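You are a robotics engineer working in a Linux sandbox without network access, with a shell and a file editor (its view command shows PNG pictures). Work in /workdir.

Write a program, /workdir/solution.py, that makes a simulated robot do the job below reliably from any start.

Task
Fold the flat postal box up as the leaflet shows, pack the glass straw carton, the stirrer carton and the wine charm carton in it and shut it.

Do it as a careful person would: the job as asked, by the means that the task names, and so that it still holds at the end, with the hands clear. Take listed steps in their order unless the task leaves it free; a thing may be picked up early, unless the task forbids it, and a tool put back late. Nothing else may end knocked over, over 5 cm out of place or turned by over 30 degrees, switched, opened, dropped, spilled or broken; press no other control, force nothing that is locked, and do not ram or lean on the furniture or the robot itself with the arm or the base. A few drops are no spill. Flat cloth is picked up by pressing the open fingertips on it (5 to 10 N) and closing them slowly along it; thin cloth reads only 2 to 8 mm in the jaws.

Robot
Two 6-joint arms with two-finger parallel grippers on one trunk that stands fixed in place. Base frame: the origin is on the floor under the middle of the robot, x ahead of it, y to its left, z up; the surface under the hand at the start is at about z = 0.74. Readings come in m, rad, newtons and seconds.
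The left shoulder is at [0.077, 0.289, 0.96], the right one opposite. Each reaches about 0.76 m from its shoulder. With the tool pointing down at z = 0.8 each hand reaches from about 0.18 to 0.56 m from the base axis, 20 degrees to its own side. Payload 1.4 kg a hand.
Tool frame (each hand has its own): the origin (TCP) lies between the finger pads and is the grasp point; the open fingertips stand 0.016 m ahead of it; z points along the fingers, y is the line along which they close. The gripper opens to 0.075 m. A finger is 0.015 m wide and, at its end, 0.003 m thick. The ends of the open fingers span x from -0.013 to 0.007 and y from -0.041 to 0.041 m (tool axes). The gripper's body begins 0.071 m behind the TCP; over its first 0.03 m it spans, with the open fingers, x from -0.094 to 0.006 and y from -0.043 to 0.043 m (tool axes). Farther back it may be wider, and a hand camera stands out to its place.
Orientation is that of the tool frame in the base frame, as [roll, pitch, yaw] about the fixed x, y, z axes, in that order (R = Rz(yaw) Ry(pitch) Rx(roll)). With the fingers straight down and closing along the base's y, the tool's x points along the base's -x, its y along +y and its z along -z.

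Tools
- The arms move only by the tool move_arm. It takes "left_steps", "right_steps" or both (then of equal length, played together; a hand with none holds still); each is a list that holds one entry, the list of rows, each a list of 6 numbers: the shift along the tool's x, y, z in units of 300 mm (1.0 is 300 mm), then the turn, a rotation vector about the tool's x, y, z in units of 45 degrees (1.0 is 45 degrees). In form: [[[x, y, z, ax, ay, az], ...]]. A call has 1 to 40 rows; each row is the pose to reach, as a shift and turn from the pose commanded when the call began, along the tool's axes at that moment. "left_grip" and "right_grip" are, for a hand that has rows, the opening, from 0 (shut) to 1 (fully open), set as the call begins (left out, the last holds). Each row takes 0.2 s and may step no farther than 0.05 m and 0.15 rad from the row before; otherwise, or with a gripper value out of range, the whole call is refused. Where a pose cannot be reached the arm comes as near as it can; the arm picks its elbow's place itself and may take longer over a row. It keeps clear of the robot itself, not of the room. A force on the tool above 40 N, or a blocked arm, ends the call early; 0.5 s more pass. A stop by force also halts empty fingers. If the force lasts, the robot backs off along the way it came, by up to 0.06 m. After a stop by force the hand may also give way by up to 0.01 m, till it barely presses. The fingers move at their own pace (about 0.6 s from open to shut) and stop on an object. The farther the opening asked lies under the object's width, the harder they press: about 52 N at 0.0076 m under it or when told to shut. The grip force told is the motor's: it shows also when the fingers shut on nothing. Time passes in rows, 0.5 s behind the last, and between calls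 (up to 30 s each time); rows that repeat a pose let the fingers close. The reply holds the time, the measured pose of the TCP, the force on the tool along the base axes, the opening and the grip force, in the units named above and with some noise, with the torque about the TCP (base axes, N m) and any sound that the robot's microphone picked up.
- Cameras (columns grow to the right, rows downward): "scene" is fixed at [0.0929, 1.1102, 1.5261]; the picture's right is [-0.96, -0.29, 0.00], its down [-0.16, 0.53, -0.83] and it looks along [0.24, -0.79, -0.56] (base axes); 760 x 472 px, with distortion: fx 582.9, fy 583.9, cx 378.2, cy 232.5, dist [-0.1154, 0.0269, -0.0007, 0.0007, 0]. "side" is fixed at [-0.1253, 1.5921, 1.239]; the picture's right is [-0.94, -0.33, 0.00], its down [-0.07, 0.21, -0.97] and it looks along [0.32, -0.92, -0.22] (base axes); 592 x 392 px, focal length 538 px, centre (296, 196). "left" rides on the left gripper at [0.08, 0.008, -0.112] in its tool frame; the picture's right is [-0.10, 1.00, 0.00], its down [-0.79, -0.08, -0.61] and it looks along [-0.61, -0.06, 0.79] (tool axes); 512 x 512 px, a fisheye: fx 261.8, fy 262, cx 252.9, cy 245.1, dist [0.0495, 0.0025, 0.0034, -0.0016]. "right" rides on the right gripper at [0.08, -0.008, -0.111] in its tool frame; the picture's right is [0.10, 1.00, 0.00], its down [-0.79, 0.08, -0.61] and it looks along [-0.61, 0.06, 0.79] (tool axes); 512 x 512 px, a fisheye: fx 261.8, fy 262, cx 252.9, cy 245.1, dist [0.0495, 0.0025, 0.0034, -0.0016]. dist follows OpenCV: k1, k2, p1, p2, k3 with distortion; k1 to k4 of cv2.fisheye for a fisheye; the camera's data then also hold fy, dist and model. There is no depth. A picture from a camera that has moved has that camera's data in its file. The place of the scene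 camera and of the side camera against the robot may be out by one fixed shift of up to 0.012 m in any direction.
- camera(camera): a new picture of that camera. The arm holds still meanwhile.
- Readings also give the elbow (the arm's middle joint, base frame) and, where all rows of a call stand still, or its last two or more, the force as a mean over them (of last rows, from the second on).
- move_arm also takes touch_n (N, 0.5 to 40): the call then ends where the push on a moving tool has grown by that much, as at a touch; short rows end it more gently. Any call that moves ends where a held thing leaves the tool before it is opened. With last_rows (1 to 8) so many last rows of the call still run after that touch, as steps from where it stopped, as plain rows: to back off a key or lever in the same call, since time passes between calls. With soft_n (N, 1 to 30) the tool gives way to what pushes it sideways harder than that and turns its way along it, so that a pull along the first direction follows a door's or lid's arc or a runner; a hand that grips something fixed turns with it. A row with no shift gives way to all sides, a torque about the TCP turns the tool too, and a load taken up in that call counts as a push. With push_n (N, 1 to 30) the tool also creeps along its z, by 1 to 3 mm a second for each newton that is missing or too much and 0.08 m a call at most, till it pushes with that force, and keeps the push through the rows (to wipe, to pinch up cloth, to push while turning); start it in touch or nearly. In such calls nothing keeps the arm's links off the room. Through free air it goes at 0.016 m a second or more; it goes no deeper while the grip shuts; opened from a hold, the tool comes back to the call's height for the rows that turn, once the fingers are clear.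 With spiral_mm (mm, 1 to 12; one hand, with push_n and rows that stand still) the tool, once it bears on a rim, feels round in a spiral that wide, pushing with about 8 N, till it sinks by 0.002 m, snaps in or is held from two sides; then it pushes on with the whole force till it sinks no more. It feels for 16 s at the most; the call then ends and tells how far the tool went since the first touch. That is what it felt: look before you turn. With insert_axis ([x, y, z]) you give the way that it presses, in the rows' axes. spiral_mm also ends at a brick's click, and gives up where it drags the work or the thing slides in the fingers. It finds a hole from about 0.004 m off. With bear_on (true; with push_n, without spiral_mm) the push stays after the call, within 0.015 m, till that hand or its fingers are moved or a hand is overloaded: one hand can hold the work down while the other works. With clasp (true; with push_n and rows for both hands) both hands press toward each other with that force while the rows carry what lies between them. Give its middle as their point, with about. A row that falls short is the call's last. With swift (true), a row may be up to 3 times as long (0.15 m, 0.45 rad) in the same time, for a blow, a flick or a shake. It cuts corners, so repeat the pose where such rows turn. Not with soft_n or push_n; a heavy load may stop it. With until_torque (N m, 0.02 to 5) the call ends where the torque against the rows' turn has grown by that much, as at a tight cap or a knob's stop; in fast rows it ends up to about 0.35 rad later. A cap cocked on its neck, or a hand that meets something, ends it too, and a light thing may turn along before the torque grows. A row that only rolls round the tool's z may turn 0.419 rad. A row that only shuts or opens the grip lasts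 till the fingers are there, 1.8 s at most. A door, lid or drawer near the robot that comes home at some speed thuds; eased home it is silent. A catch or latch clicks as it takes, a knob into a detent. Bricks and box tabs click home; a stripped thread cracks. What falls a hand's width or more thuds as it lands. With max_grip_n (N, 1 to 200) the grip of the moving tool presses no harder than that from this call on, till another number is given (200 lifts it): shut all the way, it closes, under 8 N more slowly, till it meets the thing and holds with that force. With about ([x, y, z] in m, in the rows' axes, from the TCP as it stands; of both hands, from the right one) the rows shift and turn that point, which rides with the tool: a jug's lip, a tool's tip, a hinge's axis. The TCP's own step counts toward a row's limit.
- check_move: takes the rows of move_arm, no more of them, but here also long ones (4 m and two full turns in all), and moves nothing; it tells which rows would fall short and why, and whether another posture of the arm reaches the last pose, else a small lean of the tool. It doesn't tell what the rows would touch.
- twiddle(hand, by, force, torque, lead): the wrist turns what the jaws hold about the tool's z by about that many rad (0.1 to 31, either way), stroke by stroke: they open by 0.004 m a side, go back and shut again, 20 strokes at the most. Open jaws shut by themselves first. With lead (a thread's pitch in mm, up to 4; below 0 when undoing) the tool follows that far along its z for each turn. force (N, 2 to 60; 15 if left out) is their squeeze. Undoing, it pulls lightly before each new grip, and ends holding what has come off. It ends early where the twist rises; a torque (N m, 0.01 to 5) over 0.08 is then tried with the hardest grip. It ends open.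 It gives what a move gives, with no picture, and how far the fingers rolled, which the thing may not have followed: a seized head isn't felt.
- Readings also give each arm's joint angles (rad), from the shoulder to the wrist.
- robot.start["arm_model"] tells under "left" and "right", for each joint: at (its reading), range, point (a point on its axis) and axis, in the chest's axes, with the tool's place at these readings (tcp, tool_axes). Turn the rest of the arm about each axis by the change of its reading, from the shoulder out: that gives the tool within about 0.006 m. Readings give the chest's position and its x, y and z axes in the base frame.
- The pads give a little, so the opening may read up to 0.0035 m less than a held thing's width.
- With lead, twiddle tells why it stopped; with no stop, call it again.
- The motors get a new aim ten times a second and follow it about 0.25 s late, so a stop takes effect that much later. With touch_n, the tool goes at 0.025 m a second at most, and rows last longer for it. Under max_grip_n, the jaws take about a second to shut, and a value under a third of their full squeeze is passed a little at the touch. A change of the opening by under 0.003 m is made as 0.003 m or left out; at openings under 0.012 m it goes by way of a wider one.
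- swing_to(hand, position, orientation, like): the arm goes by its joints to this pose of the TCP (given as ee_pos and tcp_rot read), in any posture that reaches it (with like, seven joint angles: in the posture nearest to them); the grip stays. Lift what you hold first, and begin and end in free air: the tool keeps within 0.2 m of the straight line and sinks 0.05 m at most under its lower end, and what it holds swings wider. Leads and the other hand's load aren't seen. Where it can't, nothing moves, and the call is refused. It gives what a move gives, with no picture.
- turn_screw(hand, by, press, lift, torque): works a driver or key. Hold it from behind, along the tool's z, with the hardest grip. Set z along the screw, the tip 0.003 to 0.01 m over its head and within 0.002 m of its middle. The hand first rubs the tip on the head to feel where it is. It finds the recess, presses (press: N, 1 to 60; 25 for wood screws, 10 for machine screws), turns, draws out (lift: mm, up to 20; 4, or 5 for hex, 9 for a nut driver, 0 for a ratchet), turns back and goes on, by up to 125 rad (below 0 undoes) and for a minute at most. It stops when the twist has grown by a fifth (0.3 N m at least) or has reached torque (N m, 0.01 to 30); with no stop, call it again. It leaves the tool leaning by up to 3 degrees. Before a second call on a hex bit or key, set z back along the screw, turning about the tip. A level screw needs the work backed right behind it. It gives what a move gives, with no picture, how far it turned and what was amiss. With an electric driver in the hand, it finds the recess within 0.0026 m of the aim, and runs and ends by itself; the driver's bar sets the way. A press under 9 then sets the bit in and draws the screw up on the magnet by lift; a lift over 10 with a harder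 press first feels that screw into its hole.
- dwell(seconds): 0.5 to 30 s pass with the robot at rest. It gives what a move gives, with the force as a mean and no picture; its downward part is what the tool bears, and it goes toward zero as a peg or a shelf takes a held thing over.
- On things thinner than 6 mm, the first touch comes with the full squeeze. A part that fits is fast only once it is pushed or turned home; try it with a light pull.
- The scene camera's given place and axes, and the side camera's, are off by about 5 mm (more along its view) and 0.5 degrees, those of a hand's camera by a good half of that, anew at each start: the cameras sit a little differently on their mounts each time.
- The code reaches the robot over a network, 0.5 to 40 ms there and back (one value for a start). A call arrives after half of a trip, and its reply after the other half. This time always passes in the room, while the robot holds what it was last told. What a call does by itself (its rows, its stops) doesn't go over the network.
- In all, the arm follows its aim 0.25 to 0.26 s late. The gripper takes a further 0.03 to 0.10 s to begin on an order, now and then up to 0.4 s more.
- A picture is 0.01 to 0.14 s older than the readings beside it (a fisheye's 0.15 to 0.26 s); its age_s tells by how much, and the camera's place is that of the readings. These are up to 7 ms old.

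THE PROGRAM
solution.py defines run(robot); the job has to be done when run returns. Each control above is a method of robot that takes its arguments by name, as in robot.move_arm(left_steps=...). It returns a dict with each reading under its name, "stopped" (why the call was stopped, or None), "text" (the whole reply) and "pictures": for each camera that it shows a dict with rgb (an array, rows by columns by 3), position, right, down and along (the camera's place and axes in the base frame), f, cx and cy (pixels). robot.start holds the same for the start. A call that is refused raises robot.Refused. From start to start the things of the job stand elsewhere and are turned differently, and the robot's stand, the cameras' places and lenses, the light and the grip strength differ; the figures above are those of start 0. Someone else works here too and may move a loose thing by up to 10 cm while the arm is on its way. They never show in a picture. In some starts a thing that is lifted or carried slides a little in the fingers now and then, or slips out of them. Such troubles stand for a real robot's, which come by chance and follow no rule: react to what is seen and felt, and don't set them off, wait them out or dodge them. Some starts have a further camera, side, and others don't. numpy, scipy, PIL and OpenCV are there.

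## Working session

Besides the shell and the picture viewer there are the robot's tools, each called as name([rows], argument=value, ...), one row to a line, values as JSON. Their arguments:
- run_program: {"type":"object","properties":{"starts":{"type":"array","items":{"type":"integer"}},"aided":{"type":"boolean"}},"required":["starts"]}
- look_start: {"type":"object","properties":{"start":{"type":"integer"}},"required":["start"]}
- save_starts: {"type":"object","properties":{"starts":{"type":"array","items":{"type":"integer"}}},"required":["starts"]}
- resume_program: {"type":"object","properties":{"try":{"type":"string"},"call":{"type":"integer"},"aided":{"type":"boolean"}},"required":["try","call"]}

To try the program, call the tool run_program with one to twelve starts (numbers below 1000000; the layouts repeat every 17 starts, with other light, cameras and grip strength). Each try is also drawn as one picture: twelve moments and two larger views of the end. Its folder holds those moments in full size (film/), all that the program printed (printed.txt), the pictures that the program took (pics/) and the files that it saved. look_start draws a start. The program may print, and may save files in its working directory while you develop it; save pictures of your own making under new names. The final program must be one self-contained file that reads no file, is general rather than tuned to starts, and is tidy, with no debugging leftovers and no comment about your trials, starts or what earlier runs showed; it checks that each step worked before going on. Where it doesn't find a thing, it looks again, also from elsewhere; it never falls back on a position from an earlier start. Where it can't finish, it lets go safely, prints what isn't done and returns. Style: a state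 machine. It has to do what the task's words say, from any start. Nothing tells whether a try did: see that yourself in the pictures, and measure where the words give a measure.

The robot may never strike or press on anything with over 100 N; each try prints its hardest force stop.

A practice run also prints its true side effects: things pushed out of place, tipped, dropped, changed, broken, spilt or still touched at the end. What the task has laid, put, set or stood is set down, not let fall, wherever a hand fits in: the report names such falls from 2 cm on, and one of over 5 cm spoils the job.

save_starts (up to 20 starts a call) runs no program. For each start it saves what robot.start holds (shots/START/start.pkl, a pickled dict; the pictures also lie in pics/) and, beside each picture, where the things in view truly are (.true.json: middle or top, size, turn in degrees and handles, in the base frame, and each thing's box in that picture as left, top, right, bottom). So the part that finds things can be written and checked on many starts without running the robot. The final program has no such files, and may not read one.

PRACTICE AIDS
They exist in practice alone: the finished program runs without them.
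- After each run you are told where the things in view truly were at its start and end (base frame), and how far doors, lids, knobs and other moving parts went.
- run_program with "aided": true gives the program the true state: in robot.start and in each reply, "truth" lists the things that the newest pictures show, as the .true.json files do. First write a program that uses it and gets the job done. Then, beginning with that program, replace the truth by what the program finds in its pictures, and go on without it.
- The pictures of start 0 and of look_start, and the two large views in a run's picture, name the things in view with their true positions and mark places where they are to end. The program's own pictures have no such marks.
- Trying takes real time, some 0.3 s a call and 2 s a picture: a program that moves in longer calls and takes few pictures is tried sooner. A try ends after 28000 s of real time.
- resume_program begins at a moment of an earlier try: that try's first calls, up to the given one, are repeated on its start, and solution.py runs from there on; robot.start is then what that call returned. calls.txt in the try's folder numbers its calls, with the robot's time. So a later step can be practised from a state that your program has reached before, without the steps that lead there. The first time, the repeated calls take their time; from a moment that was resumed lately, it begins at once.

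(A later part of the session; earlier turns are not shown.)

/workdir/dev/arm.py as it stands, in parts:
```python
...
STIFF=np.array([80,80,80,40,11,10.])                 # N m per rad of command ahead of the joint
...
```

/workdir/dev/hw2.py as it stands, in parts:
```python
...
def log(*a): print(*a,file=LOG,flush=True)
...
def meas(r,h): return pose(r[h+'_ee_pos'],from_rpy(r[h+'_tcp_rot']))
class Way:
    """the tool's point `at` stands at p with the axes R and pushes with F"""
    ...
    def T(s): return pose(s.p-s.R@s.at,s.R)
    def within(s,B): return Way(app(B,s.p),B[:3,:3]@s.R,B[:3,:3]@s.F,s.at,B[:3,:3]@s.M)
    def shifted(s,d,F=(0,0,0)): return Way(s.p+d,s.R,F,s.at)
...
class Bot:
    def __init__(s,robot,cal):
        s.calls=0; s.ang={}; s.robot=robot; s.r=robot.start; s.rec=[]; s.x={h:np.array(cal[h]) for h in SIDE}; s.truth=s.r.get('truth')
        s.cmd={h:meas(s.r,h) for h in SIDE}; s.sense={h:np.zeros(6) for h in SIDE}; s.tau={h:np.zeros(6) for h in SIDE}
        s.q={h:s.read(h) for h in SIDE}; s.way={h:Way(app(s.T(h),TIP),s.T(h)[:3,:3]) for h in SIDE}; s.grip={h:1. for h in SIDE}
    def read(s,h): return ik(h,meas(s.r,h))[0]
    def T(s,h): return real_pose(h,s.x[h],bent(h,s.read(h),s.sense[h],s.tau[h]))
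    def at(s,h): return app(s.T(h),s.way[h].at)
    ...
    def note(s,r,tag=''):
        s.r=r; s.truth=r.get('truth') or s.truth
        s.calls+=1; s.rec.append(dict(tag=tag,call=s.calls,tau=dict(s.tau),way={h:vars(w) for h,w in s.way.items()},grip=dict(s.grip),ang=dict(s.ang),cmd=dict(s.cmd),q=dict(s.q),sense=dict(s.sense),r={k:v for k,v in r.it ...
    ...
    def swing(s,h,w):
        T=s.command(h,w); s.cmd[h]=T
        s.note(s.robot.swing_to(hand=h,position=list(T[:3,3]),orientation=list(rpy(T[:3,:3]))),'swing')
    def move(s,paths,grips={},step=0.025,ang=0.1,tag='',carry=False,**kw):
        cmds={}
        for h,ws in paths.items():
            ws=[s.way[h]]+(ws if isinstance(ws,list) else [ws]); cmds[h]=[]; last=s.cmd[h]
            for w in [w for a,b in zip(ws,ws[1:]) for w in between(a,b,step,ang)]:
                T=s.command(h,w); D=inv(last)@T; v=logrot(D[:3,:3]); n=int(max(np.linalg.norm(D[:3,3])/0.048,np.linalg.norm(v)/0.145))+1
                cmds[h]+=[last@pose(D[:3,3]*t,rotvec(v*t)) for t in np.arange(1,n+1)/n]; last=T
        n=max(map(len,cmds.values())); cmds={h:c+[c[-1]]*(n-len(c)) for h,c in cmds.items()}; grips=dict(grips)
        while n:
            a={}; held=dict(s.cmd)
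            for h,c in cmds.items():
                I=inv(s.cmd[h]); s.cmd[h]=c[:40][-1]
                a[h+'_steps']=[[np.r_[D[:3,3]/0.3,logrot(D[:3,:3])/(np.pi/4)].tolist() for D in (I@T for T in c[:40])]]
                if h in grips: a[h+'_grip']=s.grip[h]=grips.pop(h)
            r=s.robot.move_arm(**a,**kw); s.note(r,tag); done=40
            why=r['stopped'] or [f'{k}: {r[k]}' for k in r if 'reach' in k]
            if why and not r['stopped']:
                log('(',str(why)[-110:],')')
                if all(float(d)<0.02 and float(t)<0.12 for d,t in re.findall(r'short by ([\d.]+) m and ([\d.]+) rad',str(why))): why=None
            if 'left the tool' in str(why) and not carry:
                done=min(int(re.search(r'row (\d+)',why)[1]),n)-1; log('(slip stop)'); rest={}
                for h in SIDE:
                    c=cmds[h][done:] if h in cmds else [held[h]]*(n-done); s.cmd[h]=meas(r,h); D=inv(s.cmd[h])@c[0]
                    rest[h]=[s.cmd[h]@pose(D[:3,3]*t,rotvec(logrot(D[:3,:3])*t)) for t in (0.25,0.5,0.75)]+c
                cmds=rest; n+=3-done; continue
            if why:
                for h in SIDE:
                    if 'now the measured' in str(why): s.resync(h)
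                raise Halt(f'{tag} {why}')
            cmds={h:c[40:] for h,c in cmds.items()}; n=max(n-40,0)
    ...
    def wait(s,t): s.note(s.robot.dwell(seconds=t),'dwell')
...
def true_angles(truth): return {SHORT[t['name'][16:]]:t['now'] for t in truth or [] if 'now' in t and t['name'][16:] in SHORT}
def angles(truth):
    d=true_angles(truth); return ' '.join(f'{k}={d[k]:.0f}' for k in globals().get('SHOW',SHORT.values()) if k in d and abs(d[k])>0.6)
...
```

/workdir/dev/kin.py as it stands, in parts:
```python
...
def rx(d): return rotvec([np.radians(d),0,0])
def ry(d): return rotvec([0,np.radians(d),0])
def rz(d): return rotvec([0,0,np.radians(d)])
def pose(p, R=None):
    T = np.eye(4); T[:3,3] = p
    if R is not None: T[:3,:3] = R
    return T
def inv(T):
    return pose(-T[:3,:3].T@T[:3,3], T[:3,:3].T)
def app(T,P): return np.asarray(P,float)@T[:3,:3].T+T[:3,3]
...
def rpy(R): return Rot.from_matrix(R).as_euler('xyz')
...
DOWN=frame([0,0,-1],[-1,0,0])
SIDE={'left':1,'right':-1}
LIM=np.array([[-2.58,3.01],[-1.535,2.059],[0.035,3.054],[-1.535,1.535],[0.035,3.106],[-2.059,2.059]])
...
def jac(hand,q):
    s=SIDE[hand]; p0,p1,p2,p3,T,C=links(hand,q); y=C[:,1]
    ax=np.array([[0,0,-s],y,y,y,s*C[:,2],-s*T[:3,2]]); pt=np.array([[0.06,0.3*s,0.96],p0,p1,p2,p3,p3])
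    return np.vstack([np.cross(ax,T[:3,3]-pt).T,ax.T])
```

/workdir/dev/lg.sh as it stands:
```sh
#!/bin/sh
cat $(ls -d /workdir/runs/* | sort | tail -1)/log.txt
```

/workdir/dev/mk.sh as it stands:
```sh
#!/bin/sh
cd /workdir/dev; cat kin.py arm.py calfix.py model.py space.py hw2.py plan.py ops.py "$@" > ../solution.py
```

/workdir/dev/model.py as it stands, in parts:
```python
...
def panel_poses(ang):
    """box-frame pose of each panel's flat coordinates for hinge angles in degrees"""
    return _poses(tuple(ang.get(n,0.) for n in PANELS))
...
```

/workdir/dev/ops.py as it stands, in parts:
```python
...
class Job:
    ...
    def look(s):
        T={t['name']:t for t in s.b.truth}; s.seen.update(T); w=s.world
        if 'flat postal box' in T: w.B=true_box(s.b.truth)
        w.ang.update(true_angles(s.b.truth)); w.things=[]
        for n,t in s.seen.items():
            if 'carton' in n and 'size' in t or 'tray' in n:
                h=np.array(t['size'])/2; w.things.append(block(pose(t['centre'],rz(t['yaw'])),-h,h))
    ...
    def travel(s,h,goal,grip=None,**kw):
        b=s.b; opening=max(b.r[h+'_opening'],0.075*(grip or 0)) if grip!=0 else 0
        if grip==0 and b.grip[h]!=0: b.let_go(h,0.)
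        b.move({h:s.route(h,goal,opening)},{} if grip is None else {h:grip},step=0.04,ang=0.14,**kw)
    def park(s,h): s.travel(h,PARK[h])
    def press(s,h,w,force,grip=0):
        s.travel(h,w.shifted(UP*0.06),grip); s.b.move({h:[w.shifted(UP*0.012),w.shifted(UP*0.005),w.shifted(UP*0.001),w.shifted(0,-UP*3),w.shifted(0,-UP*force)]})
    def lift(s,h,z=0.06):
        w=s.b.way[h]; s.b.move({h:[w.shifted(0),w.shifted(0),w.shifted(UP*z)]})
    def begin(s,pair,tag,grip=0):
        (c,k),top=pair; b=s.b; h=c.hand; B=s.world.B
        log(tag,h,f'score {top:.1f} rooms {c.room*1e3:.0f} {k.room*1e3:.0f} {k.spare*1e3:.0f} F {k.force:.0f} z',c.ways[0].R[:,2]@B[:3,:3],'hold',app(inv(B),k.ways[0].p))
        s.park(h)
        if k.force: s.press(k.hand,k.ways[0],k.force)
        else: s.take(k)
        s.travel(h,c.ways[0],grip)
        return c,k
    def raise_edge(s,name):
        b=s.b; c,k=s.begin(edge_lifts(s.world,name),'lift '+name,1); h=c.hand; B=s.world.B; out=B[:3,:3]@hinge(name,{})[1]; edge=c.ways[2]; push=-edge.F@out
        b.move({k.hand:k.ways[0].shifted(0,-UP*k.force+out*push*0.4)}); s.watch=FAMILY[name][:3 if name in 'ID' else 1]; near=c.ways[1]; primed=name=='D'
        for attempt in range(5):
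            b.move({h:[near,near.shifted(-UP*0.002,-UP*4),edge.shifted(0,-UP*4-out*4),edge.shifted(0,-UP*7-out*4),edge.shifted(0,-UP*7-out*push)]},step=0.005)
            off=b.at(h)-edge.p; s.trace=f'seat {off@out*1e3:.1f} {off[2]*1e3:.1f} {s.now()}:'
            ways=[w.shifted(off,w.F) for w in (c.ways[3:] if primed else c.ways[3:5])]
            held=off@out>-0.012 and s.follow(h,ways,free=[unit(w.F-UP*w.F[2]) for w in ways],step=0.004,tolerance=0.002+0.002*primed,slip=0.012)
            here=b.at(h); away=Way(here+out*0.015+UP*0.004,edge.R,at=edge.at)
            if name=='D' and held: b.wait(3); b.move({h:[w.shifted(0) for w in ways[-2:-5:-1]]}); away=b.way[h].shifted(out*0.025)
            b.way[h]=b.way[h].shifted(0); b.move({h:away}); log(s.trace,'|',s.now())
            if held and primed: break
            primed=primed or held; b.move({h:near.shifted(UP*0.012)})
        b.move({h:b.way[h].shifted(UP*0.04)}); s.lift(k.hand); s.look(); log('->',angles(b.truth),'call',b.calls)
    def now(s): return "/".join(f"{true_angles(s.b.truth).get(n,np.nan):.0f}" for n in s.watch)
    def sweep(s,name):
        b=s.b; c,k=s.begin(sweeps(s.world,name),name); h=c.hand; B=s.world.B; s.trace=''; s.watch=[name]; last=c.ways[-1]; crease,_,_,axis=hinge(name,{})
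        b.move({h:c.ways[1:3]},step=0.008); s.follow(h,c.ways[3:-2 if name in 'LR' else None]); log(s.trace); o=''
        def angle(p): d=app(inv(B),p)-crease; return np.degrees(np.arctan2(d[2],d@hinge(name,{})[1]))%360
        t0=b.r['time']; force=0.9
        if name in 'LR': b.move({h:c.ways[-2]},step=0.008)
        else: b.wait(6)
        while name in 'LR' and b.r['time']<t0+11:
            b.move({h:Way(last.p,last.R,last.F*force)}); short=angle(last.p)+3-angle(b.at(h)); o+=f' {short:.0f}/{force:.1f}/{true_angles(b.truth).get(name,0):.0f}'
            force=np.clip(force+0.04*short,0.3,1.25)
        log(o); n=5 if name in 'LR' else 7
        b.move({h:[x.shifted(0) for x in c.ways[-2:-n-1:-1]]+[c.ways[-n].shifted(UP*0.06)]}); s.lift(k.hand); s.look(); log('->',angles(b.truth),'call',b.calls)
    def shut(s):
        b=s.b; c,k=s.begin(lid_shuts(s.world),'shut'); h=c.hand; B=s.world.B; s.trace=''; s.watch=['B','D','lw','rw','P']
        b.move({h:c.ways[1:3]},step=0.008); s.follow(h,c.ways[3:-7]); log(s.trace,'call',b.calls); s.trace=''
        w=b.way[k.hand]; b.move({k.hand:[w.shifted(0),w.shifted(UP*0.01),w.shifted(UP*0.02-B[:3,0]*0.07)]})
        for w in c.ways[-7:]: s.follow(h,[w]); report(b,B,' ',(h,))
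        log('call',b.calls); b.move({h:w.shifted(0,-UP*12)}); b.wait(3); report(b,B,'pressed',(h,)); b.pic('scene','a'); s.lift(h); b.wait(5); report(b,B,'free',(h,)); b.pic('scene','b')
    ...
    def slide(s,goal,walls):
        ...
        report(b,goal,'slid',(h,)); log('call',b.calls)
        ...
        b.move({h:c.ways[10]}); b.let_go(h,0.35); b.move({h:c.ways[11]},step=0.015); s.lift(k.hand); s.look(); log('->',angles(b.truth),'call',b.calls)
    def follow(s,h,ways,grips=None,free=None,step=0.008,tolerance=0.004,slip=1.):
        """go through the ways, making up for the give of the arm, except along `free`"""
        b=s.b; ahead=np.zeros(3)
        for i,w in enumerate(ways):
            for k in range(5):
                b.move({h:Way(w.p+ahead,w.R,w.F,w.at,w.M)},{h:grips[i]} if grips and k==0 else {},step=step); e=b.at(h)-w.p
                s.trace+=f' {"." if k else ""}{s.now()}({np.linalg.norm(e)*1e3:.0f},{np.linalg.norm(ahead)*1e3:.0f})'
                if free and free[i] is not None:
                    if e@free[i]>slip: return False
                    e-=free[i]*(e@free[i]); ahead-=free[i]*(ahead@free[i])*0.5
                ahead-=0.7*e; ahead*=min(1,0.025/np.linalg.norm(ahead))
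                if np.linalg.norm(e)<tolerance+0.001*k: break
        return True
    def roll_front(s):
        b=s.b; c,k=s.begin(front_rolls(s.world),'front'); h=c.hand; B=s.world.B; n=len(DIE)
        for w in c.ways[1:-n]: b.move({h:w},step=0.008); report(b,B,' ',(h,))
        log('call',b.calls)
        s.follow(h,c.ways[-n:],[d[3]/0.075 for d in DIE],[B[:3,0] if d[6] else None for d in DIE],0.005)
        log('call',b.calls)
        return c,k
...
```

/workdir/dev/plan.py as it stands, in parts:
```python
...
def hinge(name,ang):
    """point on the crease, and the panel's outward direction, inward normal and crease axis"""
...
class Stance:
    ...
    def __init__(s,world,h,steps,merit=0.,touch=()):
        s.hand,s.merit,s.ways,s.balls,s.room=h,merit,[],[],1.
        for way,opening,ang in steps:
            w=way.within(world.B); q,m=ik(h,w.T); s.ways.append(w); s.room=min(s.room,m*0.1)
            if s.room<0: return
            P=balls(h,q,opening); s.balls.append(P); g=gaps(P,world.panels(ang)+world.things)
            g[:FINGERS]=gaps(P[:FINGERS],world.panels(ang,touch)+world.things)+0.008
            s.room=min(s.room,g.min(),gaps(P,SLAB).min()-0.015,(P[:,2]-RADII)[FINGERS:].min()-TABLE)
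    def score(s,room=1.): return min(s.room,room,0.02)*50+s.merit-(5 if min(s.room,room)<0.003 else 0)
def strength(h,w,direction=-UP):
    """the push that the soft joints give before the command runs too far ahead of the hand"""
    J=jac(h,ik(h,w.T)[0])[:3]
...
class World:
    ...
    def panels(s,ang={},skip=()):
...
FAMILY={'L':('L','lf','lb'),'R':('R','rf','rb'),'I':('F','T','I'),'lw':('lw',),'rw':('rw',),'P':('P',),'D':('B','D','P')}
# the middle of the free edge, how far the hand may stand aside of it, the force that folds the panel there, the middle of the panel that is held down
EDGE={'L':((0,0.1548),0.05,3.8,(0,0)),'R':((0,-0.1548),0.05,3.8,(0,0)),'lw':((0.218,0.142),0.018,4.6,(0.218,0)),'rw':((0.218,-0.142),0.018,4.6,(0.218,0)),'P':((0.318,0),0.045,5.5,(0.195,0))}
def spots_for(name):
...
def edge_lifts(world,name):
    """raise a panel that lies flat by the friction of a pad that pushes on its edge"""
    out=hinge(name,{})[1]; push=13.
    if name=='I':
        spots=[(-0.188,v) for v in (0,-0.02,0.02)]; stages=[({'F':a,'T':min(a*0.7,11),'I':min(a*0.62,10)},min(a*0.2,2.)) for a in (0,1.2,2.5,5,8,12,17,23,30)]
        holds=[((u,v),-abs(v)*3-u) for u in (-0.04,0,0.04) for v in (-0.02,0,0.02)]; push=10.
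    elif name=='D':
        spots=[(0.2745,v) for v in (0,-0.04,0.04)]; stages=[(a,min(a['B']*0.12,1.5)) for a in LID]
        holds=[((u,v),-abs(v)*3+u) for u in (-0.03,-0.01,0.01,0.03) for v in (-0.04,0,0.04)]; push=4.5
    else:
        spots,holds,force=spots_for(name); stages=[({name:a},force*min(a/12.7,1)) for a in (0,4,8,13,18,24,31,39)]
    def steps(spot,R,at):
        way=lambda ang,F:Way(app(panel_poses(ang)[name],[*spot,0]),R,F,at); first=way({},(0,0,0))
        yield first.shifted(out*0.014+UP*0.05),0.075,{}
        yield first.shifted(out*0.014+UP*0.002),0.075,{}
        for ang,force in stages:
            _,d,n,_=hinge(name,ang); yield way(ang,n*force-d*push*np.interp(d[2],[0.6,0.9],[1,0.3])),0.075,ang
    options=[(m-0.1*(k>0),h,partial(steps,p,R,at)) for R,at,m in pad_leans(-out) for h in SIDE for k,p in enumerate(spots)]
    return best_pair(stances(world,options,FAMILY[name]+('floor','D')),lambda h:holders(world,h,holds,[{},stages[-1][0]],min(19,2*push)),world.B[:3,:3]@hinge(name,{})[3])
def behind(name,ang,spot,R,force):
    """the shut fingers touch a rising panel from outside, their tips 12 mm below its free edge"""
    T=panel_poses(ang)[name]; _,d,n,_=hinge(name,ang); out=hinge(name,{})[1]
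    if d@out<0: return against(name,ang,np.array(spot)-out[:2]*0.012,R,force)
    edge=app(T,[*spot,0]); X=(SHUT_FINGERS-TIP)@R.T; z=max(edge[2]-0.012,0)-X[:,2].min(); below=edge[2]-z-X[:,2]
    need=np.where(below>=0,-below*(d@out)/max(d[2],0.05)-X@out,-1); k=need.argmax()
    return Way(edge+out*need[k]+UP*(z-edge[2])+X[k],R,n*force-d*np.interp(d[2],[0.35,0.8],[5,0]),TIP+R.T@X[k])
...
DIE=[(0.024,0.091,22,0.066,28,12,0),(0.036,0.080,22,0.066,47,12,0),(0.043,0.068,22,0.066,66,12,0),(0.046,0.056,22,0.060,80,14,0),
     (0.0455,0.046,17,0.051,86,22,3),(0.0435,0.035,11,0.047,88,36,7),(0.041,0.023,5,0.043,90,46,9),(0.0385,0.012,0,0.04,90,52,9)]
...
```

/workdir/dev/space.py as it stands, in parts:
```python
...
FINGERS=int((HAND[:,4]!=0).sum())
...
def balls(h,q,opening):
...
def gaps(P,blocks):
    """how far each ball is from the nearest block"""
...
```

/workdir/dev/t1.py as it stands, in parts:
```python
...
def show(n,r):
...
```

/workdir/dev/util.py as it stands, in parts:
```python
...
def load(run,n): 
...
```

View /workdir/v/a.png

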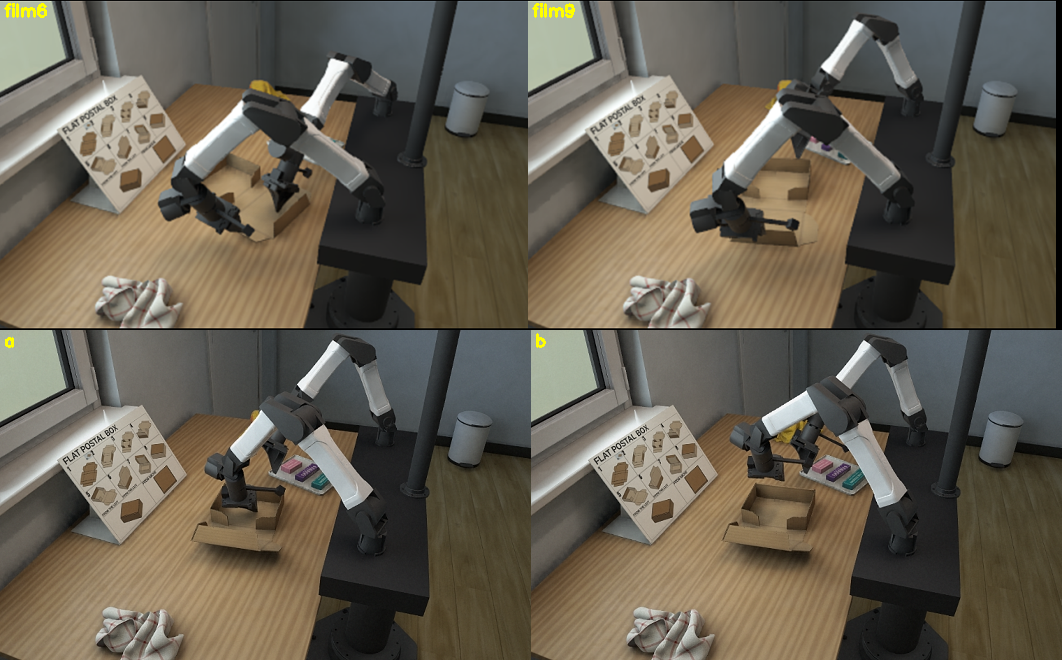

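```bash
cd /workdir/dev; python3 - <<'E'
from off import *
R=pickle.load(open(glob.glob('/workdir/runs/045_*/rec.pkl')[0],'rb'))
for k in R:
    if 'other arm' in k['r']['text']: print(k['call'],[l[:330] for l in k['r']['text'].split('\n') if 'other arm' in l]); 
k=[k for k in R if 'other arm' in k['r']['text']][0]; print([l[:60] for l in k['r']['text'].split('\n')])
for run in (32,33,34,35,36,37,41,42,44):
    R=pickle.load(open(glob.glob(f'/workdir/runs/{run:03d}_*/rec.pkl')[0],'rb'))
    for k in R:
        r=k['r']
        if r['stopped'] or any('reach' in x for x in r): print(run,k['call'],str(r['stopped'] or [r[x] for x in r if 'reach' in x])[:260])
    o=''
    for h in SIDE:
        E=[meas(k['r'],h)[:3,3]-k['cmd'][h][:3,3] for k in R if not k['tau'][h].any() and k['tag']=='']
        if E: o+=f' {h} {np.median(E[:len(E)//2+1],0)*1e3} {np.median(E[len(E)//2:],0)*1e3}'
    print(run,R[0]['call'],R[-1]['call'],o)
E
```

```text
423 ['left hand out of reach, approached as far as the arm can: row 2 (row 2: the arm would meet the other arm; short by 0.003 m and 0.017 rad)']
424 ['left hand out of reach, approached as far as the arm can: row 1 (row 1: the arm would meet the other arm; short by 0.004 m and 0.0 rad)']
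425 ['left hand out of reach, approached as far as the arm can: row 1 (row 1: the arm would meet the other arm; short by 0.004 m and 0.0 rad)']
['time: 805.7', 'left_ee_pos: [0.3507, 0.3059, 0.7798]', 'left_tcp_rot: [-3.053, 0.054, 2.803]', 'left_contact_force: [2.9, 12.5, -1.5]', 'left_torque: [0.34, -0.15, 0.0]', 'left_opening: 0.075', 'left_grasp_force: 0.2', 'left_joint angles: [-0.024, 0.485, 0.0, 2.077, 0.562, 1.47, ', 'left_elbow: [0.2028, 0.3042, 1.1939]', 'left hand out of reach, approached as far as the arm can: ro', 'right_ee_pos: [0.3027, 0.1951, 0.7605]', 'right_tcp_rot: [3.126, 0.601, -2.073]', 'right_contact_force: [-5.0, -9.1, 21.0]', 'right_torque: [0.02, -0.03, 0.0]', 'right_opening: 0.0', 'right_grasp_force: 35.9', 'right_joint angles: [1.115, 0.955, 0.0, 1.395, 0.194, 1.583,', 'right_elbow: [0.1639, -0.0889, 1.1129]', "left joints allow a turn about the tool's z of: [0.0, -2.443", 'chest position: [-0.0001, -0.0, 0.9599]', 'chest axes: [[1.0, 0.0, 0.0003], [0.0, 1.0, 0.0001], [-0.000']
32 1 106  left [ 0.5233 -1.8032 -2.6541] [-1.8435  0.5013 -4.6307] right [-0.3036 -2.1686 -3.1009] [ 0.2849  0.0683 -6.9849]
33 91 116  left [ 0.3879 -2.4753 -1.0338] [-1.89    0.8324 -3.6765] right [ 2.4486  5.2724 -2.3303] [ 1.8186  1.1491 -2.1803]
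34 117 206  left [ 1.9359  0.7395 -2.5721] [ 0.9233 -0.0302 -5.1453] right [-1.1909 -1.0617 -8.8649] [ 0.3372  3.0602 -2.1509]
35 207 228  left [-2.4186  0.634  -6.7237] [-1.9115 -0.0128 -5.5442] right [ 3.3368  2.0725 -3.6516] [3.2368 1.8725 6.0285]
36 29 117  left [-1.6553 -1.3948 -6.5374] [ 1.1565 -0.1881 -0.0257] right [ 0.3464  0.7914 -2.7009] [ 1.9986  3.7224 -2.1303]
37 29 250  left [-0.0322 -0.8916 -0.4098] [-0.0584  0.6168 -1.0423] right [ 2.8486  2.5307 -0.9303] [ 2.3064  1.739  -3.206 ]
41 251 stopped in row 2 (right hand): the held thing left the tool; the commanded pose is now the measured one
41 253 stopped in row 3 (right hand): the held thing left the tool; the commanded pose is now the measured one
41 251 271  left [-6.449  -0.915  -9.1162] [-1.2018  2.9024 -4.3569] right [ -1.5339  -2.4101 -15.8614] [ -1.5339  -2.4101 -15.8614]
42 272 291  left [ 1.2729 -0.6518 -3.9486] [ 1.3744  1.5681 -3.2911] right [ 4.5368  0.7725 -5.2516] [ 3.9868  0.4225 -5.0016]
44 272 447  left [-0.5771 -0.1456 -4.2143] [-0.1869 -1.1031 -6.9395] right [ 4.4368  0.5225 -5.1009] [-2.6624  0.6602 -5.8161]
```

```bash
cd /workdir/dev; python3 - <<'E'
s=open('hw2.py').read()
s=s.replace("""        s.note(s.robot.swing_to(hand=h,position=list(T[:3,3]),orientation=list(rpy(T[:3,:3]))),'swing')""","""        s.note(s.robot.swing_to(hand=h,position=list(T[:3,3]),orientation=list(rpy(T[:3,:3])),like=s.r[h+'_joint angles']),'swing'); s.adrift.discard(h)""")
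s=s.replace("s.calls=0; s.ang={};","s.calls=0; s.adrift=set(SIDE); s.ang={};")
s=s.replace("""            if why and not r['stopped']:
""","""            if why: s.adrift=set(SIDE)
            if why and not r['stopped']:
""")
open('hw2.py','w').write(s)
s=open('ops.py').read()
s=s.replace("""step=0.04,ang=0.14,**kw)
""","""step=0.04,ang=0.14,**kw)
        if h in b.adrift: t=b.r['time']; b.swing(h,goal); log('(sync',h,f"{b.r['time']-t:.1f}s)")
""")
open('ops.py','w').write(s)
E
cat > e1.py <<'E'
START='0'; RESUME=(44,333); SHOW=('T','B','D','lw','rw','P')
def experiment(b):
    j=Job(b); j.look(); w=j.world; w.ang['rf']=90; B=w.B
    for name in ('lw','rw'):
        c,k=j.begin(edge_lifts(w,name),'lift '+name,1); h=c.hand; inward=-hinge(name,{})[1]; out=-B[:3,:3]@inward; az=np.degrees(np.arctan2(inward[1],inward[0]))
        b.move({k.hand:k.ways[0].shifted(0,-UP*k.force+out*5)}); j.watch=[name]
        Rb=B[:3,:3].T@c.ways[0].R; roll=90 if np.trace((rz(az)@rz(90)@DOWN).T@Rb)>1 else -90; spot=app(inv(B),c.ways[2].p)[:2]
        for side,turn,tilt in [(0,0,4),(8,10,4),(8,-10,4),(-8,10,4),(-8,-10,4),(0,0,0),(0,0,10)]:
            R=rz(az+turn)@ry(-tilt)@rx(side)@rz(roll)@DOWN; y=-np.sign(R[:,1]@inward)*0.0375
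            low=min((-0.005,0.007),key=lambda x:R[2,0]*x); lead=max((-0.005,0.007),key=lambda x:R[:,0]@inward*x); at=np.array([0.001 if side==0 else low,y,0.015])
            def way(a,P,lift=1.):
                _,d,n,_=hinge(name,{name:a}); return Way(app(panel_poses({name:a})[name],[*spot,0]),R,n*4.6*min(a/13,1)*lift-d*P,at).within(B)
            edge=way(0,0); near=edge.shifted(out*0.012+UP*0.002)
            b.move({h:[near.shifted(UP*0.015),near]},step=0.008); b.move({h:[near.shifted(-UP*0.002,-UP*3),edge.shifted(0,-UP*3-out*6),edge.shifted(0,-UP*6-out*7),edge.shifted(0,-UP*6-out*14)]},step=0.005)
            p0=b.at(h); off=p0-edge.p; o=f'{side} {turn} {tilt} x{low} {"low leads" if low==lead else "high leads"} seat {off@out*1e3:.1f} {off[2]*1e3:.1f}:'; up=-4
            A=lambda:true_angles(b.truth).get(name,0); show=lambda:f'{A():.0f}[{(b.at(h)[2]-p0[2]-0.045*np.sin(np.radians(A())))*1e3:.1f}]'
            for i in range(14):
                a=np.degrees((b.at(h)[2]-p0[2])/0.045); wy=way(np.clip(a,0,11),14)
                if a>9.5 or (b.at(h)-p0)@out<-0.008: break
                b.move({h:wy.shifted(off,wy.F+UP*up)}); o+=' '+show(); up+=1
            o+=f' up{up} |'
            for P in (12,10,8,7,6,5,4):
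                if (b.at(h)-p0)@out<-0.005 or A()<3: break
                wy=way(np.clip(a,0,11),P); b.move({h:wy.shifted(off,wy.F+UP*(up-1.5))}); o+=f' P{P}={show()}'
            here=b.at(h); b.way[h]=b.way[h].shifted(0); b.move({h:Way(here+out*0.015+UP*0.004,edge.R,at=at)}); log(o,'->',f'{A():.1f}')
        b.move({h:b.way[h].shifted(UP*0.04)}); j.lift(k.hand); j.look()
E
./mk.sh e1.py
```

```text
(no output)
```

resume_program(try="044_start0", call=333, aided=true)

```text
start 0: the program ran to its end; ended at 858 s after 171 calls; force stops 0; side effects: none; picture: runs/046_start0/film.png
truly, at the start (base frame, m): flat postal box middle [0.393, 0.166, 0.741], turned -92.0 degrees; glass straw carton middle [0.25, -0.158, 0.753], turned 71.0 degrees; flat postal box inside top [0.395, 0.166, 0.743], turned -92.0 degrees; stirrer carton middle [0.319, -0.185, 0.753], turned 68.0 degrees; wine charm carton middle [0.387, -0.213, 0.754], turned 65.0 degrees; white order tray middle [0.319, -0.185, 0.746], turned 68.0 degrees; flat postal box front wall middle [0.29, 0.169, 0.741], turned to -0.0 degrees (shut 90.0, open 0.0); flat postal box wall top middle [0.26, 0.17, 0.741], turned to -0.0 degrees (shut 90.0, open 0.0); flat postal box right front ear middle [0.287, 0.041, 0.741], turned to -0.0 degrees (shut 90.0, open 0.0); flat postal box inner wall middle [0.231, 0.171, 0.741], turned to 0.0 degrees (shut 90.0, open 0.0); flat postal box right side middle [0.39, 0.038, 0.741], turned to 0.0 degrees (shut 90.0, open 0.0); flat postal box left front ear middle [0.295, 0.297, 0.741], turned to -0.0 degrees (shut 90.0, open 0.0); flat postal box back wall middle [0.497, 0.162, 0.741], turned to -0.0 degrees (shut 90.0, open 0.0); flat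 postal box left side middle [0.397, 0.294, 0.741], turned to 0.0 degrees (shut 90.0, open 0.0); flat postal box right back ear middle [0.492, 0.035, 0.741], turned to 0.0 degrees (shut 90.0, open 0.0); flat postal box left back ear middle [0.5, 0.29, 0.741], turned to 0.0 degrees (shut 90.0, open 0.0)
truly, at the end (base frame, m): flat postal box middle [0.522, 0.142, 0.742], turned 70.0 degrees; glass straw carton middle [0.25, -0.158, 0.753], turned 71.0 degrees; flat postal box inside top [0.52, 0.143, 0.743], turned 70.0 degrees; stirrer carton middle [0.319, -0.185, 0.753], turned 68.0 degrees; wine charm carton middle [0.387, -0.213, 0.754], turned 65.0 degrees; flat postal box right lid wing middle [0.371, 0.324, 0.742], turned to 1.3 degrees (shut 90.0, open 0.0); flat postal box lid flap middle [0.27, 0.236, 0.763], turned to 101.5 degrees (shut 90.0, open 0.0); flat postal box lid middle [0.333, 0.213, 0.741], turned to 0.0 degrees (shut 90.0, open 0.0); flat postal box left lid wing middle [0.289, 0.104, 0.742], turned to 0.4 degrees (shut 90.0, open 0.0); flat postal box back wall middle [0.425, 0.178, 0.742], turned to -0.0 degrees (shut 90.0, open 0.0); flat postal box left back ear middle [0.422, 0.101, 0.769], turned to 78.6 degrees (shut 90.0, open 0.0); flat postal box right back ear middle [0.472, 0.239, 0.769], turned to 76.2 degrees (shut 90.0, open 0.0); flat postal box right side middle [0.557, 0.238, 0.768], turned to 88.8 degrees (shut 90.0, open 0.0); flat postal box left side middle [0.486, 0.047, 0.768], turned to 88.8 degrees (shut 90.0, open 0.0); flat postal box inner wall middle [0.587, 0.118, 0.77], turned to 98.9 degrees (shut 90.0, open 0.0); flat postal box wall top middle [0.591, 0.117, 0.795], turned to 80.2 degrees (shut 90.0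, open 0.0)
truly, parts that move: flat postal box front wall turns from 90 (shut) to 0 (open) degrees: -0 at the start, -0 to 89.5 on the way, 89.5 at the end; flat postal box wall top turns from 90 (shut) to 0 (open) degrees: -0 at the start, -0 to 80.6 on the way, 80.2 at the end; flat postal box right front ear turns from 90 (shut) to 0 (open) degrees: -0 at the start, -0 to -0 on the way, -0 at the end; flat postal box inner wall turns from 90 (shut) to 0 (open) degrees: 0 at the start, 0 to 98.9 on the way, 98.9 at the end; flat postal box right side turns from 90 (shut) to 0 (open) degrees: 0 at the start, 0 to 88.8 on the way, 88.8 at the end; flat postal box left front ear turns from 90 (shut) to 0 (open) degrees: -0 at the start, -0 to 89.6 on the way, 89.6 at the end; flat postal box back wall turns from 90 (shut) to 0 (open) degrees: -0 at the start, -0.1 to -0 on the way, -0 at the end; flat postal box left side turns from 90 (shut) to 0 (open) degrees: 0 at the start, 0 to 88.9 on the way, 88.8 at the end
```

```bash
cd /workdir/dev; ./lg.sh
```

```text
lift lw right score 1.7 rooms 22 38 27 F 19 z [ 0.     -0.0698 -0.9976] hold [ 0.2   -0.02   0.001]
(sync right 0.7s)
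(sync left 0.7s)
0 0 4 x0.007 low leads seat 4.0 0.6: 1[-0.2] 4[-0.2] 8[-0.5] 0[34.2] up0 | -> 0.1
8 10 4 x0.007 low leads seat 3.9 0.9: 2[-0.7] 6[-0.9] 6[2.6] 0[41.2] up0 | -> 0.3
8 -10 4 x0.007 high leads seat 6.0 0.9: 0[12.4] up-3 | -> 0.0
-8 10 4 x-0.005 high leads seat -43.0 11.3: 0[19.7] up-3 | -> 0.0
-8 -10 4 x-0.005 low leads seat 4.5 1.1: 2[-0.2] 7[0.2] 0[28.6] up-1 | -> 0.2
0 0 0 x-0.005 low leads seat -46.9 9.2: 0[17.3] up-3 | -> 0.1
0 0 10 x0.007 low leads seat 4.2 1.0: 2[-0.5] 6[-1.0] 0[31.2] up-1 | -> 0.4
lift rw left score 1.4 rooms 47 26 17 F 17 z [ 0.      0.0698 -0.9976] hold [0.218 0.02  0.001]
0 0 4 x0.007 high leads seat -0.7 -1.3: 0[-0.4] 0[-0.3] 0[-0.1] 0[-0.1] 0[-0.2] 0[-0.0] 0[0.0] 0[0.2] 0[0.2] 0[0.4] 1[0.5] 3[0.5] 6[0.2] 11[0.5] up10 | P12=11[0.4] P10=0[7.9] -> 0.1
8 10 4 x0.007 low leads seat -0.7 -1.3: -0[-0.2] -0[-0.1] 0[-0.1] 0[0.1] 0[0.4] 0[0.5] 0[0.6] 0[0.5] 0[0.4] 0[0.7] 0[0.4] 2[0.5] 5[0.5] 9[0.4] up10 | P12=9[0.7] P10=0[7.8] -> 0.2
8 -10 4 x0.007 high leads seat 1.8 -1.3: 0[-0.5] 0[-0.2] 0[-0.2] 0[-0.2] 0[-0.2] 0[-0.1] 0[-0.0] 0[-0.1] 0[0.4] 1[0.4] 5[0.3] 1[4.6] up8 | -> 0.6
-8 10 4 x-0.005 high leads seat 1.4 -1.1: 1[-0.6] 1[-0.5] 1[-0.4] 1[-0.3] 1[-0.3] 1[-0.3] 1[-0.1] 1[-0.1] 1[-0.1] 1[-0.1] 2[-0.2] 0[3.6] up8 | -> 0.1
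-8 -10 4 x-0.005 low leads seat -0.2 -1.2: -0[-0.3] -0[-0.3] -0[-0.1] -0[-0.1] -0[0.0] 0[0.0] 0[0.2] 0[0.5] 0[0.3] 0[0.4] 1[0.6] 1[0.5] 4[0.4] 8[0.4] up10 | P12=8[0.7] P10=0[8.4] -> 0.2
0 0 0 x-0.005 low leads seat -0.1 0.7: 1[-0.8] 2[-0.5] 2[-0.4] 2[-0.4] 2[-0.4] 2[-0.4] 2[0.1] 0[1.5] up4 | -> 0.1
0 0 10 x0.007 high leads seat 0.5 -1.0: 0[0.3] 0[0.3] 0[0.5] 0[0.4] 0[0.4] 0[0.5] 0[0.4] 0[0.5] 0[0.5] 0[0.4] 0[0.4] 0[0.5] 1[0.5] 3[0.5] up10 | -> 1.3
calls 504
```

```bash
cd /workdir/dev; python3 - <<'E'
s=open('plan.py').read()
s=s.replace("""            g[:FINGERS]=gaps(P[:FINGERS],world.panels(ang,touch)+world.things)+0.008
""","""            g[:FINGERS]=gaps(P[:FINGERS],world.panels(ang,touch)+world.things)+0.008
            if np.linalg.norm(w.F)>6:
                q=q+jac(h,q).T@np.r_[w.F,np.cross(w.R@w.at,w.F)]/STIFF; s.balls.append(balls(h,q,opening))
                s.room=min(s.room,0.1*min((q-LIM[:,0]).min(),(LIM[:,1]-q).min()))
""")
s=s.replace("out=hinge(name,{})[1]; push=13.","out=hinge(name,{})[1]; push=15.")
s=s.replace("push=4.5","push=5.").replace("min(19,2*push))","min(21,2*push))").replace("0.018,4.6,","0.018,6.,").replace("0.045,5.5,","0.045,7.,").replace("0.05,3.8,","0.05,4.2,")
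s=s.replace("def behind(name,ang,spot,R,force):","def behind(name,ang,spot,R,force):")
s=s.replace("""        for way,opening,ang in steps:
            w=way.within(world.B);""","""        s.angles=[]
        for way,opening,ang in steps:
            s.angles.append(ang); w=way.within(world.B);""")
open('plan.py','w').write(s)

s=open('ops.py').read()
a=s.index("    def raise_edge"); b=s.index("    def now")
new='''    def arc(s,name,angles,radial):
        """for each stage, the directions in which the hand makes up for its give, and by how much at most"""
        R=s.world.B[:3,:3]; return [[(R@n,0.025),(R@d,radial)] for _,d,n,_ in (hinge(name,a) for a in angles)]
    def raise_edge(s,name):
        b=s.b; c,k=s.begin(edge_lifts(s.world,name),'lift '+name,1); h=c.hand; B=s.world.B; out=B[:3,:3]@hinge(name,{})[1]; edge=c.ways[2]; push=-edge.F@out
        b.move({k.hand:k.ways[0].shifted(0,-UP*k.force+out*push*0.4)}); s.watch=FAMILY[name][:3 if name in 'ID' else 1]; near=c.ways[1]
        def seat(push):
            down=-UP*min(6,push*0.6)
            b.move({h:[near,near.shifted(-UP*0.002,-UP*2),edge.shifted(0,-UP*3-out*min(push,6)),edge.shifted(0,down-out*min(push,7)),edge.shifted(0,down-out*push)]},step=0.005)
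            off=b.at(h)-edge.p; s.trace+=f' seat {off@out*1e3:.1f} {off[2]*1e3:.1f} {s.now(1)}:'
            return edge.shifted(np.clip(off,-0.005,0.005)) if off@out>-0.012 else None
        for attempt in range(4):
            s.trace=''; w=name!='D' and seat(8)
            if w:
                z0=b.at(h)[2]
                for up in np.arange(-2.5,7,0.9):
                    b.move({h:w.shifted(UP*0.002,UP*up-out*8)}); rise=b.at(h)[2]-z0; s.trace+=f' {rise*1e3:.1f}={s.now(1)}'
                    if rise>(0.006 if name=='I' else 0.002): break
                b.move({h:[w.shifted(UP*rise,UP*(up-1)),w.shifted(UP*(rise+0.001)+out*0.012)]},step=0.004); s.trace+=' | '+s.now(1)
            w=seat(push); held=w and s.follow(h,[x.shifted(w.p-edge.p,x.F) for x in c.ways[3:]],s.arc(name,c.angles[3:],0),step=0.004,slip=0.012)
            if name=='D' and held: b.wait(3); b.move({h:[x.shifted(0) for x in c.ways[-2:-5:-1]]}); away=b.way[h].shifted(out*0.025)
            else: away=Way(b.at(h)+out*0.015+UP*0.004,edge.R,at=edge.at)
            b.way[h]=b.way[h].shifted(0); b.move({h:away}); log(s.trace,'|',s.now())
            if held: break
            b.move({h:near.shifted(UP*0.012)})
        b.move({h:b.way[h].shifted(UP*0.04)}); s.lift(k.hand); s.look(); log('->',angles(b.truth),'call',b.calls)
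'''
s=s[:a]+new+s[b:]
s=s.replace('''    def now(s): return "/".join(f"{true_angles(s.b.truth).get(n,np.nan):.0f}" for n in s.watch)''','''    def now(s,d=0): return "/".join(f"{true_angles(s.b.truth).get(n,np.nan):.{d}f}" for n in s.watch)''')
s=s.replace("s.follow(h,c.ways[3:-2 if name in 'LR' else None])","s.follow(h,c.ways[3:-2 if name in 'LR' else None],s.arc(name,c.angles[3:],0.008))")
s=s.replace("s.follow(h,c.ways[3:-7]);","s.follow(h,c.ways[3:-7],s.arc('D',c.angles[3:],0.008));").replace("for w in c.ways[-7:]: s.follow(h,[w]); report","for w,a in zip(c.ways[-7:],s.arc('D',c.angles[-7:],0.008)): s.follow(h,[w],[a]); report")
a=s.index("    def follow"); b=s.index("    def roll_front")
new='''    def follow(s,h,ways,axes,grips=None,step=0.008,slip=1.):
        """go through the ways, making up for the give of the arm along the axes"""
        b=s.b; ahead=np.zeros(len(axes[0]))
        for i,w in enumerate(ways):
            D,most=map(np.array,zip(*axes[i]))
            for k in range(5):
                ahead=np.clip(ahead,-most,most)
                b.move({h:Way(w.p+ahead@D,w.R,w.F,w.at,w.M)},{h:grips[i]} if grips and k==0 else {},step=step); e=D@(b.at(h)-w.p)
                s.trace+=f' {"." if k else ""}{s.now()}({e[0]*1e3:.0f},{e[1]*1e3:.0f};{ahead[0]*1e3:.0f})'
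                if e[1]<-slip: return False
                ahead-=0.7*e
                if np.linalg.norm(e[most>0.01])<0.004+0.001*k: break
        return True
'''
s=s[:a]+new+s[b:]
s=s.replace("s.follow(h,c.ways[-n:],[d[3]/0.075 for d in DIE],[B[:3,0] if d[6] else None for d in DIE],0.005)","s.follow(h,c.ways[-n:],[[(UP,0.025),(B[:3,0],0 if d[6] else 0.025),(B[:3,1],0.008)] for d in DIE],[d[3]/0.075 for d in DIE],0.005)")
open('ops.py','w').write(s)
E
cat > e1.py <<'E'
START='0'; RESUME=(44,333); SHOW=('T','B','D','lw','rw','P')
def experiment(b):
    j=Job(b); j.look(); w=j.world; w.ang['rf']=90
    for n in ('lw','rw'):
        j.raise_edge(n)
        if w.ang[n]<6: return
        j.sweep(n)
    j.slide(pose([0.44,0.10,TABLE],rz(100)),'LR')
    j.raise_edge('D')
    if w.ang['B']>20: j.shut()
E
./mk.sh e1.py
```

```text
(no output)
```

resume_program(try="044_start0", call=333, aided=true)

```text
start 0: the program ran to its end; ended at 902 s after 141 calls; force stops 0; side effects: none; picture: runs/047_start0/film.png
truly, at the start (base frame, m): flat postal box middle [0.393, 0.166, 0.741], turned -92.0 degrees; glass straw carton middle [0.25, -0.158, 0.753], turned 71.0 degrees; flat postal box inside top [0.395, 0.166, 0.743], turned -92.0 degrees; stirrer carton middle [0.319, -0.185, 0.753], turned 68.0 degrees; wine charm carton middle [0.387, -0.213, 0.754], turned 65.0 degrees; white order tray middle [0.319, -0.185, 0.746], turned 68.0 degrees; flat postal box front wall middle [0.29, 0.169, 0.741], turned to -0.0 degrees (shut 90.0, open 0.0); flat postal box wall top middle [0.26, 0.17, 0.741], turned to -0.0 degrees (shut 90.0, open 0.0); flat postal box right front ear middle [0.287, 0.041, 0.741], turned to -0.0 degrees (shut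 90.0, open 0.0); flat postal box inner wall middle [0.231, 0.171, 0.741], turned to 0.0 degrees (shut 90.0, open 0.0); flat postal box right side middle [0.39, 0.038, 0.741], turned to 0.0 degrees (shut 90.0, open 0.0); flat postal box left front ear middle [0.295, 0.297, 0.741], turned to -0.0 degrees (shut 90.0, open 0.0); flat postal box back wall middle [0.497, 0.162, 0.741], turned to -0.0 degrees (shut 90.0, open 0.0); flat postal box left side middle [0.397, 0.294, 0.741], turned to 0.0 degrees (shut 90.0, open 0.0); flat postal box right back ear middle [0.492, 0.035, 0.741], turned to 0.0 degrees (shut 90.0, open 0.0); flat postal box left back ear middle [0.5, 0.29, 0.741], turned to 0.0 degrees (shut 90.0, open 0.0)
truly, at the end (base frame, m): flat postal box middle [0.441, 0.101, 0.741], turned 11.0 degrees; glass straw carton middle [0.25, -0.158, 0.753], turned 71.0 degrees; flat postal box inside top [0.44, 0.102, 0.743], turned 11.0 degrees; stirrer carton middle [0.319, -0.185, 0.753], turned 68.0 degrees; wine charm carton middle [0.387, -0.213, 0.754], turned 65.0 degrees; flat postal box wall top middle [0.454, 0.029, 0.795], turned to 80.2 degrees (shut 90.0, open 0.0); flat postal box left front ear middle [0.383, 0.015, 0.769], turned to 89.6 degrees (shut 90.0, open 0.0); flat postal box left side middle [0.34, 0.082, 0.768], turned to 88.8 degrees (shut 90.0, open 0.0); flat postal box inner wall middle [0.454, 0.032, 0.77], turned to 98.9 degrees (shut 90.0, open 0.0); flat postal box front wall middle [0.455, 0.025, 0.768], turned to 89.5 degrees (shut 90.0, open 0.0); flat postal box left back ear middle [0.354, 0.165, 0.769], turned to 78.6 degrees (shut 90.0, open 0.0); flat postal box back wall middle [0.421, 0.202, 0.741], turned to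 -0.0 degrees (shut 90.0, open 0.0); flat postal box right side middle [0.541, 0.12, 0.768], turned to 88.7 degrees (shut 90.0, open 0.0); flat postal box right back ear middle [0.498, 0.193, 0.769], turned to 76.3 degrees (shut 90.0, open 0.0); flat postal box lid flap middle [0.392, 0.359, 0.784], turned to 102.4 degrees (shut 90.0, open 0.0); flat postal box left lid wing middle [0.297, 0.278, 0.769], turned to 55.5 degrees (shut 90.0, open 0.0)
truly, parts that move: flat postal box front wall turns from 90 (shut) to 0 (open) degrees: -0 at the start, -0 to 89.5 on the way, 89.5 at the end; flat postal box wall top turns from 90 (shut) to 0 (open) degrees: -0 at the start, -0 to 80.6 on the way, 80.2 at the end; flat postal box right front ear turns from 90 (shut) to 0 (open) degrees: -0 at the start, -0 to -0 on the way, -0 at the end; flat postal box inner wall turns from 90 (shut) to 0 (open) degrees: 0 at the start, 0 to 98.9 on the way, 98.9 at the end; flat postal box right side turns from 90 (shut) to 0 (open) degrees: 0 at the start, 0 to 88.8 on the way, 88.7 at the end; flat postal box left front ear turns from 90 (shut) to 0 (open) degrees: -0 at the start, -0 to 89.6 on the way, 89.6 at the end; flat postal box back wall turns from 90 (shut) to 0 (open) degrees: -0 at the start, -0.4 to 14.7 on the way, -0 at the end; flat postal box left side turns from 90 (shut) to 0 (open) degrees: 0 at the start, 0 to 88.9 on the way, 88.8 at the end
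```

```bash
cd /workdir/dev; ./lg.sh
```

```text
lift lw right score 1.7 rooms 21 37 21 F 21 z [ 0.     -0.0698 -0.9976] hold [ 0.2   -0.02   0.001]
(sync right 0.8s)
(sync left 0.8s)
 seat 2.2 0.8 0.0: 0.7=0.4 1.5=1.9 1.7=2.0 3.2=4.0 | 1.5 seat 3.6 2.4 2.6: 17(7,-1;0) .14(5,-0;-5) 14(2,0;-8) 27(8,-1;-10) .25(6,-1;-15) .24(5,-1;-19) 22(-1,-0;-23) 22(-5,-1;-22) .26(-1,-1;-19) 30(-4,-1;-18) 38(-3,-1;-15) | 14
-> T=80 lw=14 P=103 call 362
lw right score 1.6 rooms 26 28 37 F 16 z [ 0.3346 -0.5795 -0.7431] hold [ 0.158 -0.02   0.001]
 17(-3,3;0) 33(2,2;2) 36(-5,1;1) .38(-3,1;5) 45(-8,-1;7) .54(0,1;12) 81(10,-1;12) .82(10,-0;5) .78(7,2;-2) .77(6,2;-7) 75(-5,2;-11) .79(-3,0;-8) 88(-5,-2;-6) .90(-3,-2;-3) 100(-4,-10;-0) 103(-5,-18;2) .105(-4,-17;5) 83(0,-31;8) 84(1,-31;7) 85(2,-32;7) 85(2,-32;6)

-> T=80 lw=56 P=103 call 392
lift rw left score -0.9 rooms 54 4 4 F 17 z [-0.0145  0.0682 -0.9976] hold [0.236 0.02  0.001]
 seat 2.5 -1.2 0.1: 0.7=0.1 0.6=0.1 0.8=0.1 0.8=0.1 0.8=0.2 0.9=0.2 1.2=0.7 1.6=1.2 2.9=2.7 | 1.4 seat 2.1 -1.3 1.4: 1(-3,-0;0) 4(-3,-1;2) 12(-1,-2;4) 16(-1,-2;4) 21(-1,-3;5) 28(-1,-3;6) 40(2,-3;7) | 15
-> T=80 lw=56 rw=15 P=103 call 419
rw left score 2.1 rooms 34 30 37 F 16 z [ 0.      0.5299 -0.848 ] hold [0.218 0.045 0.001]
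 28(-2,0;0) 38(-3,-0;1) 58(2,-0;4) 71(3,-3;2) 81(0,-4;0) 99(2,-3;0) 115(3,2;-1) 127(1,1;-3) 136(-0,1;-4) 150(1,1;-4) 159(-0,1;-4) 169(-1,1;-4)

-> lw=56 rw=100 P=103 call 440
slide left 0.9 29
slid t=849 | l (29 103 88) e(-1 -0 -0) F(0 0 0) g34 | box -0 0 2 1 0 T=80 lw=56
call 447
lift D left score 0.8 rooms 23 14 6 F 10 z [-0.0698 -0.     -0.9976] hold [-0.01   0.04   0.001]
 seat -1.0 -0.8 0.0/-0.0/102.9: 1/1/103(-1,-0;0) 2/2/103(0,-0;1) 4/4/103(0,-1;1) 5/6/103(0,-1;0) 8/8/103(1,-1;0) 10/11/103(-0,-2;-1) 14/15/103(1,-2;-0) 15/22/103(-1,-3;-1) 15/32/103(1,-5;-0) 0/nan/102(5,-9;-1) .0/nan/102(4,-9;-4) 0/9/nan(1,-7;-7) 0/9/nan(1,-5;-8) 0/9/nan(-1,-3;-8) 0/9/nan(-1,-3;-7) 0/9/nan(0,-3;-6) | 0/nan/102
-> T=80 lw=56 P=102 call 474
calls 474
```

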